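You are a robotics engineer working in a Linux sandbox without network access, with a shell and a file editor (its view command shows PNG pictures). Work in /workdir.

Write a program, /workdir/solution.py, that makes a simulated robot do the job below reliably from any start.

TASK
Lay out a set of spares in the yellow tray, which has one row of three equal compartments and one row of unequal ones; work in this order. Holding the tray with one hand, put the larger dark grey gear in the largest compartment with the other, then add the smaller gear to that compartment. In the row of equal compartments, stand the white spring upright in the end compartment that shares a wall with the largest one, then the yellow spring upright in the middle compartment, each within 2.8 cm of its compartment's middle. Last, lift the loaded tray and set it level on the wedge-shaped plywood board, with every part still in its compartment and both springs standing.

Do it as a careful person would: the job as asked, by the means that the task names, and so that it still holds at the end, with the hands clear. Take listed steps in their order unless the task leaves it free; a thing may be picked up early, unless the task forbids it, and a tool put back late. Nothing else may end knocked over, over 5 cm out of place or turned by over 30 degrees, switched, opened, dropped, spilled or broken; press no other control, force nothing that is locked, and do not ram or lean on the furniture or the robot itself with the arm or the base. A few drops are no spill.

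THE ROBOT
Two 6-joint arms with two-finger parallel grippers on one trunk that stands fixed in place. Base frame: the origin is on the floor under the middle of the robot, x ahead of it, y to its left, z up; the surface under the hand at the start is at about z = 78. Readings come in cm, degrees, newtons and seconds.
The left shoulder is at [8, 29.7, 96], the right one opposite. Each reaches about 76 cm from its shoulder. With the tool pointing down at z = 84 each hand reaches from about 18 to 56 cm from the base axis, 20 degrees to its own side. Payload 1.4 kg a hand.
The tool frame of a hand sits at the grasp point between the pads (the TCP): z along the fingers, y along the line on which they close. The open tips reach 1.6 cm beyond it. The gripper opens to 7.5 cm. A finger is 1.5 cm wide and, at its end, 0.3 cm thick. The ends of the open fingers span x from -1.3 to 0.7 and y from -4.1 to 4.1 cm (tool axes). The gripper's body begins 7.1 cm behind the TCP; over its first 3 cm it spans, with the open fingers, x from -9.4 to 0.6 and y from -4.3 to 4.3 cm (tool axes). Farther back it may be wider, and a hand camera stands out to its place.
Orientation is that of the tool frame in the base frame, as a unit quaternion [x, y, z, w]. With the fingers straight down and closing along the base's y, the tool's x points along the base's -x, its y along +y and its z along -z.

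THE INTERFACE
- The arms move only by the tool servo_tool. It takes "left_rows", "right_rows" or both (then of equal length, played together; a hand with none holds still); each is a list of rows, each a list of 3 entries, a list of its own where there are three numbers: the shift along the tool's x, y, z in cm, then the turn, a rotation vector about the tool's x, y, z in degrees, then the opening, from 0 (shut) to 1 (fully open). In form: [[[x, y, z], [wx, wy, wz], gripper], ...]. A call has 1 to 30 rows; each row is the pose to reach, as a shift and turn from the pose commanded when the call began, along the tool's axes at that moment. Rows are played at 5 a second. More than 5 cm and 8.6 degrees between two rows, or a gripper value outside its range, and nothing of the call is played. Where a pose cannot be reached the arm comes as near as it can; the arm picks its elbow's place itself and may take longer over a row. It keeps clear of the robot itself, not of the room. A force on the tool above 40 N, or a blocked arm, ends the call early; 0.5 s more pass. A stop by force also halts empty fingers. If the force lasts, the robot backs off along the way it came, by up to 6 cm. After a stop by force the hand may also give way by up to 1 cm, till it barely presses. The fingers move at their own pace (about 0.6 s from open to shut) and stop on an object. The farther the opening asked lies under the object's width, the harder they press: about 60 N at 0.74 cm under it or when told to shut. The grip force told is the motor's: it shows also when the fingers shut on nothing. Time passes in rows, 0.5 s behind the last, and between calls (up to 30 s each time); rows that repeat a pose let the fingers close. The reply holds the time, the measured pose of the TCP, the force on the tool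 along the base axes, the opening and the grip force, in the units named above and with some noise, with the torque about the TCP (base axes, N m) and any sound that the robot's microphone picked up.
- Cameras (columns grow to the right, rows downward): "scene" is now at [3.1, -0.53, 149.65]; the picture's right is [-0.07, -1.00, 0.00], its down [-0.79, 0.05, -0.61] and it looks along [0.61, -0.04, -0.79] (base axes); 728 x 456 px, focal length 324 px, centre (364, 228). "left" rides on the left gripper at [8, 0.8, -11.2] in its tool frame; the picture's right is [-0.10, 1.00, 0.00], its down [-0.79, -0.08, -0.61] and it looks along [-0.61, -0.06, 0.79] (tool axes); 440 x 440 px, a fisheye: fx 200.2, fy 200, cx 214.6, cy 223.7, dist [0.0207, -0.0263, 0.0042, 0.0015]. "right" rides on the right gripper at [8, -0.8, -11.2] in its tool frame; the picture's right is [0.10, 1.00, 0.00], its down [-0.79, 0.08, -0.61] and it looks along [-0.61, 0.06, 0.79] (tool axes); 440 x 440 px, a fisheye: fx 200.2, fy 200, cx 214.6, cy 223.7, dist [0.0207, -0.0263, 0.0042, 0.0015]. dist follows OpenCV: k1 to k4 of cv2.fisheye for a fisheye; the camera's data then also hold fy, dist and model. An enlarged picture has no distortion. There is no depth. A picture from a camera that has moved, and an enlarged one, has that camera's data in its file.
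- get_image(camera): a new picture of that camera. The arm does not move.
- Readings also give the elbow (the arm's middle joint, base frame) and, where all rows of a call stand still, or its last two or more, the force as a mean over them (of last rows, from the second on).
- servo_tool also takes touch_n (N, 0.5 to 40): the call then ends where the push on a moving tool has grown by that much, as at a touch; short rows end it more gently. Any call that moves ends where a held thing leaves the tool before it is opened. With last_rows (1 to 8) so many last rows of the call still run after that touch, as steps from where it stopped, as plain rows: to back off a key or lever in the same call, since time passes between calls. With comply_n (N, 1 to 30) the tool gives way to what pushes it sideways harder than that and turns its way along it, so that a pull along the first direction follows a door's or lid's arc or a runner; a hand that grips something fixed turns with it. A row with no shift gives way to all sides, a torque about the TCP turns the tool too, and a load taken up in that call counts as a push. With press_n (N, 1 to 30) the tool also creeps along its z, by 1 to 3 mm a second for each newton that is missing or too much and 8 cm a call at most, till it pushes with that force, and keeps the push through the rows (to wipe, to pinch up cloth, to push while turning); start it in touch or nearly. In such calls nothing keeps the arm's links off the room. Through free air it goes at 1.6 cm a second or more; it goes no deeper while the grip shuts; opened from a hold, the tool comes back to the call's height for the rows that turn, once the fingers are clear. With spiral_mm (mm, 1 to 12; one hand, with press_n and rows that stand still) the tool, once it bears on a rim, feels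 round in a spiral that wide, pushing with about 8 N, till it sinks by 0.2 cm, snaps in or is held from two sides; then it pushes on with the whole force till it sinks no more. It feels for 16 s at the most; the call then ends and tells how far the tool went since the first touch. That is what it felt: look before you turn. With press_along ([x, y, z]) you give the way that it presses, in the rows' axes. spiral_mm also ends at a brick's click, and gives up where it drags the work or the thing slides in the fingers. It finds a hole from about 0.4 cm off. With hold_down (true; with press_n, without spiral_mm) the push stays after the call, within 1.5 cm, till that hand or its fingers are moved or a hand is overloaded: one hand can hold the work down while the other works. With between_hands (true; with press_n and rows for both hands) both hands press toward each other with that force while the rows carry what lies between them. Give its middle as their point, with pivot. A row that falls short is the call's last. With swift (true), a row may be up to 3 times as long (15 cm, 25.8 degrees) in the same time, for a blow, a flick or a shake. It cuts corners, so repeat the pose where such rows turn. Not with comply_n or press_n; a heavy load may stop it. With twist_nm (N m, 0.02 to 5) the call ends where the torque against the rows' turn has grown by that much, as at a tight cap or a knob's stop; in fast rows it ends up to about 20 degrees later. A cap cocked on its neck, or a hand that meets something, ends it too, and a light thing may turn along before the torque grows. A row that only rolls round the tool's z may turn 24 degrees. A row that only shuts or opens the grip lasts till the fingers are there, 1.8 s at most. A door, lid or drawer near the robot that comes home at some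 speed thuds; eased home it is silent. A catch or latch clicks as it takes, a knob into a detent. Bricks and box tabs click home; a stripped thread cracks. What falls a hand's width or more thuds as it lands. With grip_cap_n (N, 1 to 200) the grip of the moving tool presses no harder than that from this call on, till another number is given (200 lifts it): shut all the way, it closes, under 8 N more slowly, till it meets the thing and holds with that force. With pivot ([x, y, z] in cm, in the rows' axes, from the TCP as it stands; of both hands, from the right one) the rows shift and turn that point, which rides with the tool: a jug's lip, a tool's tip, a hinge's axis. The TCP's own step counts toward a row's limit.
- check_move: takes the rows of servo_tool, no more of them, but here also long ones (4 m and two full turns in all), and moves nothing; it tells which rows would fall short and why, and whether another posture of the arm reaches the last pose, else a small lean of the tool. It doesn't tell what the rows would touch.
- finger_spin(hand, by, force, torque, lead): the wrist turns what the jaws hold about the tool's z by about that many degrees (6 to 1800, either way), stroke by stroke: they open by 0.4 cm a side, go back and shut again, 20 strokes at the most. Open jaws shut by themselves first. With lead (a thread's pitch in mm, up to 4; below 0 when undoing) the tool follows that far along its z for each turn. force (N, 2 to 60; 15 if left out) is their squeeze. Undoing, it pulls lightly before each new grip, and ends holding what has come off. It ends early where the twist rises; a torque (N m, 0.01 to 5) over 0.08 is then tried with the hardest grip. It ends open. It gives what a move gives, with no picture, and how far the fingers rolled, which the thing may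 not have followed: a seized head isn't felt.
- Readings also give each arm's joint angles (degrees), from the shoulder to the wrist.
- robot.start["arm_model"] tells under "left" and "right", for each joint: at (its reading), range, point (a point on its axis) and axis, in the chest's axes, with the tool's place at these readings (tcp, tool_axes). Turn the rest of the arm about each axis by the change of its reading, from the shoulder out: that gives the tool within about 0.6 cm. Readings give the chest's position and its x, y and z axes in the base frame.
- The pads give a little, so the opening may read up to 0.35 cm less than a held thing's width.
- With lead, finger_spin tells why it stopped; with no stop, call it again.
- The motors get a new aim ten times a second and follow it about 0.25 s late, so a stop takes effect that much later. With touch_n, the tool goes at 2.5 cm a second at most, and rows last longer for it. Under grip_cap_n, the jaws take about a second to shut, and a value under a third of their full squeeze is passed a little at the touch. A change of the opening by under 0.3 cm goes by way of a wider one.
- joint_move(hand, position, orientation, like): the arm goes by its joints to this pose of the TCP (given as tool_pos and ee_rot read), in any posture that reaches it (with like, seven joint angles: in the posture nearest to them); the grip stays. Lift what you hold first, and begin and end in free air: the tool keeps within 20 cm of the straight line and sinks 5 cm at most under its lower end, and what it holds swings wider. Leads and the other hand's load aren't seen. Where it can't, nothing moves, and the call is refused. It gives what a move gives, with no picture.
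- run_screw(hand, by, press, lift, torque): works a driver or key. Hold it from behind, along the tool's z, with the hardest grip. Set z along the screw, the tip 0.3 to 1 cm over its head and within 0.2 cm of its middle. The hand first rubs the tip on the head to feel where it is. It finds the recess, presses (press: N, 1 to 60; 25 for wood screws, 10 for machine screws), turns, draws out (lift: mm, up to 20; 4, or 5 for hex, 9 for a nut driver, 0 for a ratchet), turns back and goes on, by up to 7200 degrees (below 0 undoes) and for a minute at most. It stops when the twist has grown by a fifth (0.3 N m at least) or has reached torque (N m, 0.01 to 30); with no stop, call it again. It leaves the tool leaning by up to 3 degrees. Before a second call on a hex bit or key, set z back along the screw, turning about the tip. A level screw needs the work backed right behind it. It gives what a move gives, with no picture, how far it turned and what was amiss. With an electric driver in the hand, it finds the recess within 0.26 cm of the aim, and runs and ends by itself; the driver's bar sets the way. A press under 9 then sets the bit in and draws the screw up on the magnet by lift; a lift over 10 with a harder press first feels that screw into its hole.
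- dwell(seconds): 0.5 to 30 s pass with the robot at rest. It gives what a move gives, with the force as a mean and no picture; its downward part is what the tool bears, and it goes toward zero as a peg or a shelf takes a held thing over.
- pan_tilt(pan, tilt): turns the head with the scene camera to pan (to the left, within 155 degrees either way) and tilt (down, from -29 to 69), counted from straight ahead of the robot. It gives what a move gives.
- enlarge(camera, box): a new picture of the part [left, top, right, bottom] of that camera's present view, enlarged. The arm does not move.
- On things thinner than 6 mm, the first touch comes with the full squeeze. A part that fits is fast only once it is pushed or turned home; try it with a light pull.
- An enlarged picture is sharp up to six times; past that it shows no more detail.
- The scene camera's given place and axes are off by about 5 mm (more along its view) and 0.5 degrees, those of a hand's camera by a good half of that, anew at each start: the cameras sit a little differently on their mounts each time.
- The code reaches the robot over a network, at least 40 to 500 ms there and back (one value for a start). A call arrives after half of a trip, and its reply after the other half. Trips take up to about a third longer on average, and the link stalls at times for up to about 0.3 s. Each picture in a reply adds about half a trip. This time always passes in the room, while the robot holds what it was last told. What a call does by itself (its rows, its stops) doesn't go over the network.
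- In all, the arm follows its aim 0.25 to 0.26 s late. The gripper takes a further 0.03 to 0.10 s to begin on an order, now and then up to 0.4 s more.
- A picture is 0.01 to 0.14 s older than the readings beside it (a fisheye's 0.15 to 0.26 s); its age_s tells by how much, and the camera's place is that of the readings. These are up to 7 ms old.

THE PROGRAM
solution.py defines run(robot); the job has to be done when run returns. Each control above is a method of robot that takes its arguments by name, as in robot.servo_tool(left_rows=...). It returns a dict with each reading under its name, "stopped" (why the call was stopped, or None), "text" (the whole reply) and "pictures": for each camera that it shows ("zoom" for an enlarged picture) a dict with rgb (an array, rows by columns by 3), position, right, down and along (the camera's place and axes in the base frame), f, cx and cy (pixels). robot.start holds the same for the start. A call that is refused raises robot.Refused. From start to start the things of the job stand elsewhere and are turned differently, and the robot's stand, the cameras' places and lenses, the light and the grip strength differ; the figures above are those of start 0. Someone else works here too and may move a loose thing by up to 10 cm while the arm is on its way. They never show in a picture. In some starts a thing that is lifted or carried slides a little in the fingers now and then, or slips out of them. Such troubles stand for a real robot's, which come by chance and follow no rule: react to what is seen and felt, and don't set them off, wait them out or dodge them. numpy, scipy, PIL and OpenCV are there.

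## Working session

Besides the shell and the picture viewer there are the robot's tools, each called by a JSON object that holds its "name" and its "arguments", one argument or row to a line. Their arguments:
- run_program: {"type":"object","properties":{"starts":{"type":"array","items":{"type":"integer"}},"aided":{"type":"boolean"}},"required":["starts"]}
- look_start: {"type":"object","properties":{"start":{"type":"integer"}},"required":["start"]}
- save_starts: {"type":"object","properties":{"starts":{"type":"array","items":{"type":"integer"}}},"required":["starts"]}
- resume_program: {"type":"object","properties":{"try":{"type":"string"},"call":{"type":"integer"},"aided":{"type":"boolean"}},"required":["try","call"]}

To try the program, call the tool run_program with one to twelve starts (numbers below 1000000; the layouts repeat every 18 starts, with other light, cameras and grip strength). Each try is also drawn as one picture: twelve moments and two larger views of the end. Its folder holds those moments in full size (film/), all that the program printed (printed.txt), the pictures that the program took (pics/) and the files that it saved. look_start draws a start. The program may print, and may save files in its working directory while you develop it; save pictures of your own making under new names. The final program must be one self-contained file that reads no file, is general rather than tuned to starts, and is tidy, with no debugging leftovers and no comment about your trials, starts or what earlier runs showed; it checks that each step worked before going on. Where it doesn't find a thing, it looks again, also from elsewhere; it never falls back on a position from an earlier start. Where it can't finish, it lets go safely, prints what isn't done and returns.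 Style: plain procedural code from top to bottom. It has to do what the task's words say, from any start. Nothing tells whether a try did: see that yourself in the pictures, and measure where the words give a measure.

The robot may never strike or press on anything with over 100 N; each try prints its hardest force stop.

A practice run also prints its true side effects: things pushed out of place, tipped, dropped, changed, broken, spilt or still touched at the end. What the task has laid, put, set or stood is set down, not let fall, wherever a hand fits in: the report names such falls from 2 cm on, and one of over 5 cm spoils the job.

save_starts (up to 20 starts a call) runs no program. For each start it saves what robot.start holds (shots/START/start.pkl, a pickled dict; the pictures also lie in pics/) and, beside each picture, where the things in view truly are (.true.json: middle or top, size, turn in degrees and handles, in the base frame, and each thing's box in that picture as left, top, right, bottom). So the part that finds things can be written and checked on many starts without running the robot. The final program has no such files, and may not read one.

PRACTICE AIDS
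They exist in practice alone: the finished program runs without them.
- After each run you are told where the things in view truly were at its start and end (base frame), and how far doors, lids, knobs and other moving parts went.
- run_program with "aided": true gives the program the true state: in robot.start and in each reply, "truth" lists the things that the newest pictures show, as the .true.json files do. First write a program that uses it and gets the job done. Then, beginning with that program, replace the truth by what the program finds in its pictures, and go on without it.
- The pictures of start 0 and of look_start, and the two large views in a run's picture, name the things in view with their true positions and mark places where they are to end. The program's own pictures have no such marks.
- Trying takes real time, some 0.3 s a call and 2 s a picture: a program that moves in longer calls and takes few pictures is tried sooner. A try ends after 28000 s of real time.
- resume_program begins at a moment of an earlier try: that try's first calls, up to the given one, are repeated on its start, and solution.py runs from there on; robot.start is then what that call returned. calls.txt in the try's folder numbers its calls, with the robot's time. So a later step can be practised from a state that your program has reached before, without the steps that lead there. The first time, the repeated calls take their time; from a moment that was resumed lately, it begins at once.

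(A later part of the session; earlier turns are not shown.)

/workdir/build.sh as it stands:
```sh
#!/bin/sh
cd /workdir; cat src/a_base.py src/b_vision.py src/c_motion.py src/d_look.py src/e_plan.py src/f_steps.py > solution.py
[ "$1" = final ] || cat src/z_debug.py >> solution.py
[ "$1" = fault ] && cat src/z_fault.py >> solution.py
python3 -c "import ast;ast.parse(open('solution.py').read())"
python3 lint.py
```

```bash
cd /workdir && cat src/d_look.py
```

```text
# ---------------------------------------------------------------- what is known of the bench

def floor_under(world, points):
    """The height of what bears a thing at these points: the tray's floor, the board or the bench."""
    floor = BENCH + BOARD_THICKNESS * (outside_board(world["board"], points) < 0)
    return np.where(outside_tray(world["tray"], points) < 0, world["tray"][2, 3] + TRAY_FLOOR, floor)


def room(world, points, ignore=()):
    """How far points are from the nearest thing on the bench. For the tray's walls each row of them is one body."""
    gap = world["edge"] + FREE_DEPTH - points[..., 0]
    if "clutter" not in ignore:
        gap = np.minimum(gap, np.maximum(on_map(world["clutter"], points), points[..., 2] - BENCH - CLUTTER_HEIGHT))
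    if "tray" not in ignore:
        gap = np.minimum(gap, wall_room(apply(np.linalg.inv(world["tray"]), points))[..., None])
    for name, pose in world["parts"].items():
        if name not in ignore:
            x, y, z = np.moveaxis(apply(np.linalg.inv(pose), points), -1, 0)
            beside, beyond = np.hypot(x, y) - PARTS[name]["radius"], abs(z) - PARTS[name]["height"] / 2
            gap = np.minimum(gap, np.maximum(beside, beyond))
    return gap


def bare_bench(world, points, ignore=()):
    """How far points on the bench are from anything but its bare top."""
    return np.min([room(world, points + [0, 0, 0.5], ["tray", *ignore]), outside_tray(world["tray"], points) - 0.5,
                   outside_board(world["board"], points) + 0.5, points[..., 0] - world["edge"] + 0.5], 0)


def load_of(world):
    return [name for name, pose in world["parts"].items() if outside_tray(world["tray"], pose[:3, 3]) < 0]


def put_tray(world, tray):
    """Note a new pose of the tray, and of what lies in it."""
    for name in load_of(world):
        world["parts"][name] = tray @ np.linalg.inv(world["tray"]) @ world["parts"][name]
    world["tray"] = tray


def missing_parts(world):
    return [name for name in PARTS if name not in world["parts"]]


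def in_place(world, name):
    """Whether a part is in its compartment; a spring must also stand upright near the middle."""
    if name not in world["parts"]:
        return False
    pose, (low, high) = np.linalg.inv(world["tray"]) @ world["parts"][name], np.array(PARTS[name]["cell"])
    inside = all(low < pose[:2, 3]) and all(pose[:2, 3] < high)
    return inside and (name in GEARS or upright(pose) and norm(pose[:2, 3] - (low + high) / 2) < 2.4)


def on_board(world):
    return "board" in world and norm(world["tray"][:2, 3] - board_middle(world["board"])) < 1.8


def undone(world):
    missing = [f"the {name} is not in its place" for name in PARTS if not in_place(world, name)]
    return missing + ([] if on_board(world) else ["the tray is not on the board"])


# ---------------------------------------------------------------- looking

def without_hands(picture, world):
    for hand in SIDE:
        if not world[hand]["parked"]:
            mask_hand(picture, hand_pose(world[hand]), world[hand]["width"])
    return picture


def turn_head(world, pan):
    take_readings(world, world["robot"].pan_tilt(pan=pan, tilt=HEAD_TILT))
    world["scene"] = picture_from(world["robot"].get_image(camera="scene"), "scene")


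def head_look(world, point, focal):
    """An enlarged picture from the head camera, round a point and with about this focal length."""
    scene = world["scene"]
    size = np.array(scene["rgb"].shape[1::-1])
    half = size / 2 * scene["f"] / focal
    middle = np.clip(project(scene, np.asarray(point, float)), half, size - half)
    box = [int(edge) for edge in np.r_[middle - half, middle + half]]
    picture = picture_from(world["robot"].enlarge(camera="scene", box=box), "zoom")
    picture["pose"] = picture["pose"] @ world["head_fix"]
    return without_hands(balanced(picture, world["gains"]), world)


def hand_picture(world, arm, picture):
    """A picture from a hand's camera, placed on the map."""
    picture = reposed(picture, hand_pose(arm) @ frame(-arm["tip_offset"]) @ np.linalg.inv(arm["read"]))
    return without_hands(balanced(picture, arm["gains"]), world)


def hand_look(world, arm):
    """A picture from a hand's camera. The bench's pattern in it corrects the hand's pose.

    A large correction is checked with a later picture, as the arm may still have been swaying.
    """
    for again in range(3):
        if again:
            take_readings(world, world["robot"].dwell(seconds=1))
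        picture = hand_picture(world, arm, picture_from(world["robot"].get_image(camera=arm["hand"]), arm["hand"]))
        motion = register(picture, *world["mottle"])
        if motion is not None:
            picture, believed, read = reposed(picture, motion), hand_pose(arm), arm["read"]
            seen = motion @ believed
            arm["shift"] = seen[:3, 3] - read[:3, 3]
            arm["twist"] = turn_vector(seen[:3, :3] @ read[:3, :3].T) @ turn([0, 0, azimuth_of(arm, read[:3, 3])])
        if again if motion is None else close_to(seen, believed, 0.8, 2):
            break
    return picture


def hand_close_up(world, arm, wide, point, reach):
    """An enlargement of the hand camera's present wide picture round a point."""
    half = min(reach * pixels_per_cm(wide, point), 110)
    middle = np.clip(project(wide, point), half, np.array(wide["rgb"].shape[1::-1]) - half)
    box = [int(edge) for edge in np.r_[middle - half, middle + half]]
    return hand_picture(world, arm, picture_from(world["robot"].enlarge(camera=arm["hand"], box=box), "zoom"))


def clear_view(world, picture, name, point, reach):
    """The picture round a point, with the walls and the other parts that stand before it masked."""
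    picture, tray = cropped(picture, point, reach), world["tray"]
    camera = picture["pose"][:3, 3]
    eye, behind = apply(np.linalg.inv(tray), [camera, point])
    for first, last in WALLS:
        across = int(first[1] == last[1])
        if (eye[across] - first[across]) * (behind[across] - first[across]) < 0:
            foot = np.linspace([*first, 0], [*last, 0], 9)
            pixels = project(picture, apply(tray, np.vstack([foot, foot[::-1] + [0, 0, TRAY_HEIGHT]])))
            cv2.fillPoly(picture["clear"], [np.clip(pixels, -5000, 5000).round().astype(np.int32)], 0)
    for other, pose in world["parts"].items():
        if other != name:
            picture["clear"][covered_by(picture, apply(pose, part_points(other)))] = 0
    return picture


def hidden(world, picture, name, pose):
    """Whether walls, fingers or other parts hide much of a part at this pose."""
    view = clear_view(world, picture, name, pose[:3, 3], 4)
    inside = covered_by(view, apply(pose, part_points(name)))
    return view["clear"][inside].sum() <= 0.65 * inside.sum()


def foot_first(world, name, pose):
    """A fallen spring's pose with the right end as its foot: the one nearer to where the foot last was."""
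    foot = apply({name: pose, **world["earlier"], **world["parts"]}[name], [0, 0, -PARTS[name]["height"] / 2])
    backward = pose[2, 2] < 0.1 and pose[:2, 2] @ (foot[:2] - pose[:2, 3]) > 0
    return pose @ frame([0, 0, 0], turn([0, 180 * backward, 0]))


def see_part(world, picture, name, near, reach):
    """The pose in which a part best fits the picture within reach of a point, and the score."""
    def gaps(points):
        return room(world, points, [name, "clutter"])

    place = np.r_[near[:2], floor_under(world, np.r_[near[:2], BENCH])]
    view = clear_view(world, picture, name, resting(name, place)[:3, 3], 1.4 * reach + 4)
    pose, score = fit_part(view, name, [resting(name, place)], reach, gaps)
    if 0.02 < score < 0.75:
        propped = AGAINST_A_WALL if outside_tray(world["tray"], place) < 2 else []
        for lean, headings, trust in GEAR_FALLS if name in GEARS else SPRING_FALLS + propped:
            poses = [resting(name, place, yaw, lean) for yaw in range(0, headings, 12)]
            fallen, fit = fit_part(view, name, poses, reach + 0.6, gaps)
            if trust * fit > score:
                pose, score = fallen, trust * fit
    if reach > 1 and score > 0.2:
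        return see_part(world, picture, name, pose[:3, 3], 0.8)
    score *= colours_agree(view, name, pose)
    if name in GEARS:
        return resting(name, np.r_[pose[:2, 3], place[2]]), score
    return pose if upright(pose) else foot_first(world, name, pose), score


def look_at_part(world, arm, name):
    """Correct a part's pose with a hand's camera, as far as it is in sight."""
    pose = world["parts"][name]
    picture = hand_close_up(world, arm, hand_look(world, arm), pose[:3, 3], 4.8)
    seen, score = see_part(world, picture, name, pose[:3, 3], 0.9)
    if score > 0.5:
        world["parts"][name] = seen
    elif score < 0.25 and not hidden(world, picture, name, pose):
        raise Mishap(f"the {name} is not where it should be")


def find_parts(world, pictures, close_up, stowed):
    """Find the parts not yet known, on the bench or in the tray, the plainest first.

    stowed tells where parts were left in the tray. A gear is taken to be still there if its place is hidden and it
    shows nowhere else. After the same mishap twice, faint fits are not trusted.
    """
    def fitted(picture, name, near, reach):
        pose, score = see_part(world, picture, name, near, reach)
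        expected = name in stowed and norm(pose[:3, 3] - stowed[name][:3, 3]) < 0.8
        return dict(name=name, pose=pose, score=score + 0.15 * expected, search=(picture, name, near, reach))

    cells = apply(world["tray"], np.pad(CELLS.mean(1), ((0, 0), (0, 1))))
    depth = MAP[..., 0] - world["edge"]
    bench = (depth > 0.5) & (depth < SEARCH_DEPTH) & (world["clutter"] > 0.3) & (outside_tray(world["tray"], MAP) > 0.3)
    bench &= np.min([norm(MAP[..., :2] - world[hand]["base"][:2]) for hand in SIDE], 0) < 68
    fits = []
    for name in missing_parts(world):
        fits += [fitted(close_up, name, cell, 2.8) for cell in cells]
        for place in likely_places(pictures, name, bench, world["parts"]):
            fits.append(fitted(best_picture(pictures, place), name, place, 1.2))
        if name in stowed and name in GEARS and hidden(world, close_up, name, stowed[name]):
            fits.append(dict(name=name, pose=stowed[name], score=0.65, search=None))
    while any(fit["score"] > (0.58 if world["wary"] else 0.42) for fit in fits):
        best = max(fits, key=lambda fit: fit["score"])
        world["parts"][best["name"]] = best["pose"]
        fits = [fitted(*fit["search"]) if fit["search"] and apart(fit["pose"], best["pose"])[0] < 4 else fit
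                for fit in fits if fit["name"] != best["name"]]


def survey(world):
    """Find everything anew with the head camera, both arms being out of the way."""
    if "board" not in world:
        world["gains"] *= white_balance(head_look(world, [54, 0, BENCH], 700), abs(MAP[..., 0] - 54) < 8)
    tiles = [head_look(world, [49, y, BENCH], 1000) for y in (46, -46, 0)]
    tray = find_tray(tiles)
    if tray is None:
        raise Unseen("the tray is not in sight")
    close_up = head_look(world, tray[:3, 3] + [0, 0, 2], 1700)
    if "board" not in world:
        fix = head_correction(close_up, tray)
        world["head_fix"] = world["head_fix"] @ fix
        tray = close_up["pose"] @ fix @ np.linalg.inv(close_up["pose"]) @ tray
        for picture in tiles + [close_up]:
            picture["pose"] = picture["pose"] @ fix
    board = refit_board(tiles, world["board"]) if "board" in world else find_board(tiles)
    if board is None:
        raise Unseen("the board is not in sight")
    tray = standing_tray(close_up, tray, board)
    put_tray(world, tray)
    stowed = {name: world["parts"][name] for name in load_of(world)}
    rgb, covered = mosaic(tiles)
    edge, odd = bench_layout(rgb, covered)
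    odd &= morph((yellowness(rgb) > 0.3) & (outside_tray(tray, MAP) < 5), cv2.MORPH_DILATE, 7) == 0
    odd &= (outside_tray(tray, MAP) > 1.5) & (outside_board(board, MAP) > 1.2)
    clutter = ndimage.binary_propagation(odd & (MAP[..., 0] > edge + SEARCH_DEPTH), mask=odd)
    clutter |= morph(odd, cv2.MORPH_OPEN, 4.2 * MAP_SCALE) > 0
    world["earlier"].update(world["parts"])
    world.update(board=board, edge=edge, parts={}, mottle=mottle(rgb, covered & (MAP[..., 0] > edge + 0.5)),
                 clutter=distance_from(clutter | (MAP[..., 0] > MAP_X[-2])))
    for _ in range(2):  # a part in a huddle may show only once its neighbours are known
        find_parts(world, tiles, close_up, stowed)


def see_tray(world, picture, least=0.5):
    """Correct the standing tray's pose from a hand picture; gives the correction."""
    seen, share = fit_tray(picture, world["tray"], (1, 1, 0.3, 1.5, 1.5, 8))
    if share < least:
        seen = find_tray([head_look(world, world["tray"][:3, 3], 800)])
        if seen is not None:
            put_tray(world, seen)
        raise Mishap("the tray is not where it should be")
    change = level_frame(*seen[:2, 3], yaw_of(seen), world["tray"][2, 3]) @ np.linalg.inv(world["tray"])
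    put_tray(world, change @ world["tray"])
    return change


def see_held_tray(world, arm):
    """Measure how the lifted tray lies in the fingers."""
    picture = hand_look(world, arm)
    tray, share = fit_tray(picture, hand_pose(arm) @ arm["in_hand"], (0.5, 0.5, 0.5, 8, 8, 8))
    if share < 0.3 or arm["width"] < LEAST_WALL:
        raise Mishap("the tray does not lie in the fingers as it should")
    arm["in_hand"] = np.linalg.inv(hand_pose(arm)) @ tray
```

```bash
cd /workdir && cat src/f_steps.py
```

```text
# ---------------------------------------------------------------- steps

def way_to(world, arm, end):
    path = plan_route(world, arm, hand_pose(arm), end)[1]
    if path is None:
        raise Mishap(f"the {arm['hand']} hand has no free way")
    return path


def park(world, arm):
    """Take an empty hand out to its own side, clear of the bench and of the head camera's view."""
    if not arm["parked"]:
        start, end = hand_pose(arm), drawn_in(arm, AHEAD)
        if start[2, 3] < BENCH + PARK_HEIGHT - 3:
            path = plan_route(world, arm, start, end)[1] if "clutter" in world else None
            follow(world, arm, route(arm, start, end, PARK_HEIGHT - 5) if path is None else path, 16)
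        swing(world, arm, ASIDE)
        arm["parked"] = True


def travel(world, arm, end, speed=14.0):
    """Take a hand to a pose. An idle other hand makes way first.

    A part is carried low and the arm may sag, so short of the tray's rim the hand is brought back onto its path.
    """
    if not other_arm(world, arm)["holds"]:
        park(world, other_arm(world, arm))
    if arm["parked"]:
        swing(world, arm, AHEAD)
    path = way_to(world, arm, end)
    halt = np.argmax(outside_tray(world["tray"], path[1:, :3, 3]) < 2.5)
    if arm["holds"] and apart(path[0], path[halt])[0] > 1.5:
        follow(world, arm, path[:halt + 1], speed)
        hand_look(world, arm)
        path = [hand_pose(arm), *path[halt:]]
    follow(world, arm, path, speed)


def hover(world, arm, pose, speed=14.0):
    """Bring a hand over a pose. Should the step fail, other poses will be preferred."""
    world["aim"] = pose
    travel(world, arm, raised(pose, HOVER), speed)


def sight_in(world, arm):
    """Over bare bench, measure a hand camera's place on the map, its colour cast, and where the fingertips show."""
    spots, _ = bench_spots(world)
    poses = np.array([tool_pose(spot, azimuth_of(arm, spot), 10) for spot in spots])
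    behind_tips = bare_bench(world, apply_each(poses, lattice([-0.8], (-6.6, 6.6), [0]))).min(1)
    poses = poses @ frame([5.5, 0, -10.5])
    costs = 2 * strain(behind_tips, 4) + reach_costs(arm, poses) + abs(azimuth_of(arm, spots)) / 200
    for least in (0.72, 0.66, 0.6, 0.5):
        arm["opening"] = FULL_OPEN
        travel(world, arm, poses[costs.argmin()])
        zoom = picture_from(world["robot"].enlarge(camera=arm["hand"], box=TIP_BOX), "zoom")
        offset, score = fingertip_offset(zoom, arm["read"], arm["width"])
        if score > least:
            arm["tip_offset"] = offset + [0, 0, 0.11]
            arm["gains"] *= white_balance(hand_look(world, arm), bare_bench(world, MAP) > 1.5)
            return
        costs += norm(spots - spots[costs.argmin()]) < 8
    raise Mishap(f"the {arm['hand']} fingertips do not show")


def search_by_hand(world):
    """Look for missing parts with the hands' cameras: over the tray, behind it and along the bench."""
    points = [world["tray"][:3, 3] + [beyond, 0, 0] for beyond in (0, 9)]
    points += list(lattice([world["edge"] + 16], (0, 22, -22, 44, -44), [BENCH]))
    for point in points:
        arm = world["left" if point[1] > 0 else "right"]
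        poses = np.array([tool_pose(point + [-back, 0, 14], azimuth_of(arm, point) + by, tilt)
                          for back, by, tilt in lattice(range(-6, 19, 3), (-70, 0, 70), (-15, 0))])
        cameras = apply_each(poses, HAND_CAMERA[None])[:, 0]
        costs = reach_costs(arm, poses) + norm(cameras[:, :2] - point[:2]) / 4
        if missing_parts(world) and np.isfinite(costs.min()):
            arm["opening"] = FULL_OPEN
            travel(world, arm, poses[costs.argmin()])
            picture = hand_close_up(world, arm, hand_look(world, arm), point, 14)
            find_parts(world, [picture], picture, {})
    if missing_parts(world):
        raise Unseen(f"the {missing_parts(world)[0]} is not in sight")


def come_down(world, arm, locate):
    """Bring the hovering hand down to the pose that locate() finds, and give that pose.

    The joints stick in short moves, so after a miss the hand goes up again and aims off by a share of it.
    A held part that keeps touching down a little early has slid in the fingers, and is down all the same.
    """
    allowance = np.zeros(3)
    for tolerance, share, slide in ((0.35, 0.25, 0), (0.45, 0.7, 0), (0.5, 0.7, 1), (0.6, 0, 1.2)):
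        target = locate()
        if joint_room(arm, joints_at(arm, target)) < -2:
            break
        move(world, arm, raised(target, HOVER - 0.4))
        move(world, arm, shifted(target, allowance), 4)
        target = locate()
        miss = target[:3, 3] - hand_pose(arm)[:3, 3]
        if norm(miss[:2]) < tolerance + 0.1 and miss[2] > -tolerance - (slide if arm["holds"] else 0):
            return target
        allowance += np.clip(share * miss, -0.4, 0.4)
        go_up(world, arm, HOVER)
    raise Mishap(f"the {arm['hand']} hand does not get down to its place")


def pick_up(world, arm, name, grip, in_hand):
    """Grip a part where the hand camera shows it, check the grip by its width, and lift it."""
    def locate():
        look_at_part(world, arm, name)
        seen = world["parts"][name]
        target = shifted(grip, seen[:3, 3] - part[:3, 3])
        cramped = room(world, apply(target, hand_points(arm["opening"])), [name]).min() < -0.3
        if cramped or abs(seen[:3, 2] @ part[:3, 2]) < 0.87:
            raise Misjudged(f"the {name} does not lie as it seemed to")
        return target

    part = world["parts"][name]
    arm["opening"] = jaw_width(world, name, part[:3, 3])
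    hover(world, arm, grip)
    grip = come_down(world, arm, locate)
    set_fingers(world, arm, 0, PART_GRIP)
    if arm["width"] < LEAST_PART:
        raise Mishap(f"the fingers missed the {name}")
    if arm["width"] > 2 * PARTS[name]["radius"] + 0.3:
        raise Mishap(f"the fingers hold more than the {name}")
    short = np.minimum(grip[:3, 3] - hand_pose(arm)[:3, 3], [np.inf, np.inf, 0.1]) @ grip[:3, :3]
    arm["holds"], arm["in_hand"] = name, shifted(in_hand, short * [1, 0, 1])
    world["earlier"][name] = world["parts"].pop(name)
    move(world, arm, raised(grip, HOVER + 0.4))


def let_go(world, arm, opening):
    """Open the fingers and take them straight up and away."""
    set_fingers(world, arm, opening)
    arm["holds"] = arm["claim"] = None
    go_up(world, arm, HOVER + 0.3, 4)


def set_down(world, arm, goals, goal_costs):
    """Set the held part down in the best of these poses, and see that it is there."""
    name = arm["holds"]
    cost, drop = plan_drop(world, arm, name, arm["in_hand"], goals, goal_costs)
    if not np.isfinite(cost):
        raise Mishap(f"there is no room to set the {name} down")
    hover(world, arm, drop, 10)
    picture = hand_look(world, arm)
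    if outside_tray(world["tray"], goals[0][:3, 3]) < 0:
        drop = see_tray(world, picture) @ drop
    come_down(world, arm, lambda: raised(drop, -0.1))
    if arm["width"] < LEAST_PART:
        raise Mishap(f"the {name} has slipped out")
    part = drop @ arm["in_hand"]
    world["parts"][name] = resting(name, np.r_[part[:2, 3], floor_under(world, part[:3, 3])]) if name in GEARS else part
    let_go(world, arm, jaw_width(world, name, part[:3, 3]))
    look_at_part(world, arm, name)


def transfer(world, arms, name, goals, goal_costs, worth=np.inf):
    """Take a part to one of these poses with the better of the arms, if that costs less than worth."""
    for _ in range(3):
        plans = [plan_transfer(world, arm, name, goals, goal_costs) for arm in arms]
        (cost, grip, in_hand), arm = min(zip(plans, arms), key=lambda option: option[0][0])
        if cost >= worth:
            break
        with suppress(Misjudged):
            pick_up(world, arm, name, grip, in_hand)
            set_down(world, arm, goals, goal_costs)
            return True
    return False


def grip_tray(world, arm, pinch):
    """Pinch one of the tray's walls, and measure how the tray then lies in the fingers."""
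    def locate():
        see_tray(world, hand_look(world, arm))
        return world["tray"] @ pinch

    arm["opening"] = PINCH_OPENING
    hover(world, arm, world["tray"] @ pinch)
    come_down(world, arm, locate)
    set_fingers(world, arm, 0)
    if arm["width"] < LEAST_WALL:
        raise Mishap("the fingers missed the tray's wall")
    see_tray(world, hand_look(world, arm), 0.3)
    arm.update(holds="tray", claim=hand_pose(arm), in_hand=np.linalg.inv(hand_pose(arm)) @ world["tray"])


def carrying(arm, tray, height):
    """The pose of the hand that holds the tray level, at a height over the bench."""
    return level_frame(*tray[:2, 3], yaw_of(tray), BENCH + height) @ np.linalg.inv(arm["in_hand"])


def move_tray(world, arm, pinch, goal):
    """Carry the tray to a pose in short legs, levelling it anew after each, as it may slide in the fingers."""
    grip_tray(world, arm, pinch)
    for height in (1.5, TRAY_LIFT, TRAY_LIFT):
        move(world, arm, carrying(arm, world["tray"], height), 3)
        see_held_tray(world, arm)
    trays = way_to(world, arm, carrying(arm, goal, TRAY_LIFT)) @ arm["in_hand"]
    for leg in np.array_split(trays[1:], 1 + int(np.dot(apart(world["tray"], goal), (1 / 12, 1 / 120)))):
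        path = [carrying(arm, tray, max(tray[2, 3] - BENCH, TRAY_LIFT)) for tray in leg]
        follow(world, arm, [hand_pose(arm)] + path, 7)
        see_held_tray(world, arm)
    floor, board = goal[2, 3] - BENCH, world["board"]
    world["board"] = refit_board([head_look(world, np.r_[board.mean(0), BENCH], 800)], board)
    if floor > 0 and world["board"] is not board:
        raise Mishap("the board has been moved")
    move(world, arm, carrying(arm, goal, floor + 0.8), 3)
    see_held_tray(world, arm)
    for _ in range(3):
        if (hand_pose(arm) @ arm["in_hand"])[2, 3] > goal[2, 3] + 0.2:
            move(world, arm, carrying(arm, goal, floor - 0.15), 1.5)
    put_tray(world, goal)
    let_go(world, arm, PINCH_OPENING)
    see_tray(world, hand_look(world, arm))


def bring_tray(world, anyway=False):
    """Stand the tray where both hands can work on it, unless it is well enough placed."""
    trays, stop_costs = stations(world)
    goal_costs = work_costs(world, trays)[0]
    for forced in (anyway, False, False, False):
        worth = np.inf if forced else work_costs(world, world["tray"][None])[0][0]
        plan = plan_tray_move(world, trays, stop_costs, goal_costs, worth)
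        if plan is None:
            break
        move_tray(world, *plan)


def make_handy(world, name):
    """Stand a part where the left hand can take it well. Failing that, lay it there, or take the tray away from it."""
    left, right = world["left"], world["right"]
    standing, lying = handy_goals(world, name, 0), handy_goals(world, name, -90)
    options = ([] if upright(world["parts"][name]) else [(*standing, 7), (*lying, np.inf)]) + [(*standing, np.inf)]
    claim, right["claim"] = right["claim"], None
    if not any(transfer(world, [left, right], name, *option) for option in options):
        if 0 < outside_tray(world["tray"], world["parts"][name][:3, 3]) < 5:
            bring_tray(world, anyway=True)
        raise Mishap(f"neither hand could take the {name}")
    right["claim"] = claim


def put_in_gears(world):
    """The right hand holds the tray while the left one puts the gears in."""
    left, right = world["left"], world["right"]
    names = [name for name in GEARS if not in_place(world, name)]
    if not names:
        return
    bring_tray(world)
    costs, holds = work_costs(world, world["tray"][None])
    if not np.isfinite(costs[0]):
        raise Mishap("the hands cannot both get at the tray")
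    right["claim"] = holds[0]
    for name in names:
        for worth in (4.5, np.inf, np.inf):
            if plan_transfer(world, left, name, *cell_goals(world, name))[0] < worth:
                break
            make_handy(world, name)
    grip_tray(world, right, np.linalg.inv(world["tray"]) @ holds[0])
    for name in names:
        if not transfer(world, [left], name, *cell_goals(world, name)) or not in_place(world, name):
            raise Mishap(f"the {name} did not get into its compartment")
    park(world, left)
    let_go(world, right, PINCH_OPENING)


def stand_spring(world, name):
    """Stand a spring in its compartment. One that has fallen over is first stood up on the bench."""
    arms = [world[hand] for hand in SIDE]
    for worth in (5, 6, 7, 8, np.inf):
        standing = upright(world["parts"][name])
        if in_place(world, name):
            break
        if (standing or worth > 6) and transfer(world, arms, name, *cell_goals(world, name), worth):
            break
        if standing and worth > 5:
            bring_tray(world)
        else:
            make_handy(world, name)
    if not in_place(world, name):
        raise Mishap(f"the {name} did not get into its compartment")


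def deliver_tray(world):
    """Lift the tray onto the board, turning it on the bench first if no one grip can do that."""
    for stops_left in (2, 1, 0):
        (trays, stop_costs), (goals, goal_costs) = stations(world), board_stations(world)
        stop_costs = stop_costs + (2 - stops_left) * TRAY_MOVE_COST
        plan = plan_tray_move(world, np.concatenate([trays, goals]), np.r_[stop_costs, np.zeros(len(goals))],
                              np.r_[np.full(len(trays), np.inf), goal_costs], np.inf)
        if plan is None:
            raise Mishap("no hand can take the tray to the board")
        move_tray(world, *plan)
        if on_board(world):
            return


def put_down_here(world, arm):
    """Lower what the hand holds till it touches, and let go."""
    points = apply(hand_pose(arm), held_points(arm))
    floor = BENCH + BOARD_THICKNESS * (outside_board(world["board"], points) < 0)
    move(world, arm, raised(hand_pose(arm), (floor - points[:, 2]).max()), 2)
    let_go(world, arm, arm["width"] + 1.2)


def clear_hands(world):
    """Set down what the hands hold, let go and take both arms out of the way."""
    for arm in sorted((world[hand] for hand in SIDE), key=lambda arm: arm["holds"] == "tray"):
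        if arm["holds"] in PARTS and arm["width"] > LEAST_PART:
            spots, costs = bench_spots(world)
            goals = [resting(arm["holds"], spot) for spot in spots]
            with suppress(Mishap):
                set_down(world, arm, *cheapest(goals, costs + norm(spots - hand_pose(arm)[:3, 3]) / 20, 80))
        if arm["holds"] and arm["width"] > LEAST_WALL:
            with suppress(Mishap):
                put_down_here(world, arm)
        if hand_pose(arm)[2, 3] < BENCH + TRAVEL_HEIGHT - 1:
            let_go(world, arm, arm["opening"] or arm["width"] + 1.0)
        arm["holds"] = arm["claim"] = None
        park(world, arm)


def run(robot):
    """Work in rounds: clear the hands, look at everything, and do in order what is still undone."""
    world = dict(robot=robot, head_fix=np.eye(4), gains=np.ones(3), parts={}, earlier={},
                 aim=np.eye(4), failed=[], mishap="", wary=False)
    world.update({hand: new_arm(robot.start, hand) for hand in SIDE})
    turn_head(world, 0)
    for rounds_left in range(ROUNDS, -1, -1):
        try:
            clear_hands(world)
            survey(world)
            if not undone(world) or not rounds_left:
                break
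            for hand in SIDE:
                if world[hand]["tip_offset"] is None:
                    sight_in(world, world[hand])
            search_by_hand(world)
            world["wary"] = False
            if not undone(world):
                break
            put_in_gears(world)
            for name in SPRINGS:
                stand_spring(world, name)
            deliver_tray(world)
        except (Mishap, robot.Refused) as mishap:
            print(f"Looking again, as {mishap}.")
            world["failed"].append(world["aim"])
            world.update(mishap=str(mishap), wary=str(mishap) == world["mishap"] and not isinstance(mishap, Unseen))
            if isinstance(mishap, Unseen):
                turn_head(world, (0, 12, -12)[rounds_left % 3])
    with suppress(Mishap, robot.Refused):
        clear_hands(world)
    print("Not done: " + "; ".join(undone(world)) if undone(world) else "Done: the loaded tray stands on the board.")
```

```bash
cd /workdir && ./build.sh final && wc -l solution.py && awk 'length>120' solution.py | wc -l && grep -n -i -E "pickle|truth|debug|open\(|imwrite|\.save|start0|trial" solution.py; cp solution.py solution_046.py.bak; md5sum solution.py; sed -n 1,40p solution.py
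```

```text
1908 solution.py
0
482:    def posed(trial):
483:        return nudge(trial * slack, guess[:3, 3]) @ guess
485:    def misses(trial):
486:        return ((project(picture, apply(posed(trial), points)) - pixels) * across).sum(1) / scale
493:        change = least_squares(lambda trial: np.r_[softened(misses(trial), reach / 4), 0.12 * trial], change).x
759:        change = least_squares(lambda trial: np.r_[landing(trial)[good].ravel(), prior @ trial], change,
1a0ecb23d50843f5d2f98b90dab2d7e9  solution.py
"""Lay out two gears and two springs in the yellow tray and set the tray on the plywood board.

The head camera maps the bench from above. Each hand camera is matched to the mottled pattern of that map,
which tells where the fingers truly are. Lengths are in cm, angles in degrees, poses are 4 x 4 matrices.
"""
from contextlib import suppress

import cv2
import numpy as np
from scipy import ndimage
from scipy.optimize import least_squares
from scipy.spatial.distance import cdist
from scipy.spatial.transform import Rotation

BENCH, BENCH_TINT = 78.0, np.array([0.89, 1.0, 1.09])
SIDE = {"left": 1, "right": -1}
FULL_OPEN, FINGERTIP = 7.5, 1.6
JOINT_LAG = np.array([0.22, 0.55, 0.6, 0.5, 0.25, 0.33])
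JOINT_SPEEDS = np.array([28, 13, 20, 28, 28, 28])
LEAST_ELBOW_BEND, EASY_ELBOW_BEND = 27.0, 36.0
ROW_LIMITS = np.array([4.8, 8.3])
HOVER, TRAY_LIFT, TRAVEL_HEIGHT, PARK_HEIGHT = 3.7, 3.3, 10.5, 20.0
PART_GRIP, PINCH_OPENING, LEAST_WALL, LEAST_PART = 20, 2.0, 0.05, 0.5

# The tray's frame: x along its length toward the largest compartment, y toward the equal row, z up from its foot.
TRAY_HALF = np.array([8.0, 6.4])
TRAY_HEIGHT, TRAY_FLOOR, TRAY_CORNER, TRAY_TAPER = 3.1, 0.35, 0.8, 0.25
CROSS_WALLS = [((2.6, 0), (2.6, 6.3)), ((-2.6, 0), (-2.6, 6.3)), ((0.1, -6.3), (0.1, 0)), ((-4.6, -6.3), (-4.6, 0))]
LONG_WALLS = [((-7.9, y), (7.9, y)) for y in (-6.3, 0, 6.3)]
END_WALLS = [((x, -6.3), (x, 6.3)) for x in (-7.9, 7.9)]
WALLS = np.array(CROSS_WALLS + LONG_WALLS + END_WALLS, float)
CELLS = np.array([((x0, -6.2), (x1, -0.1)) for x0, x1 in ((0.2, 7.8), (-4.5, 0.0), (-7.8, -4.7))]
                 + [((x0, 0.1), (x1, 6.2)) for x0, x1 in ((2.7, 7.8), (-2.5, 2.5), (-7.8, -2.7))])
# Where a wall can be pinched: x, y, the way it runs and how far it leans to the right of that way.
DRAFT = 4.5
PINCH_PLACES = ([(x, 6.15, 180, DRAFT) for x in (-5.1, 0, 5.1)] + [(x, -6.15, 0, DRAFT) for x in (-2.25, 2.6, 5.2)]
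                + [(side * 7.75, y, side * 90, DRAFT) for side in (-1, 1) for y in (-3.1, 3.1)]
                + [(x, (y0 + y1) / 2, 90, 0) for (x, y0), (_, y1) in CROSS_WALLS] + [(5.1, 0, 0, 0)])
PINCH_HEIGHT = 1.3
LOADED_MIDDLE = np.array([1.8, -1.0, 0.0])
```

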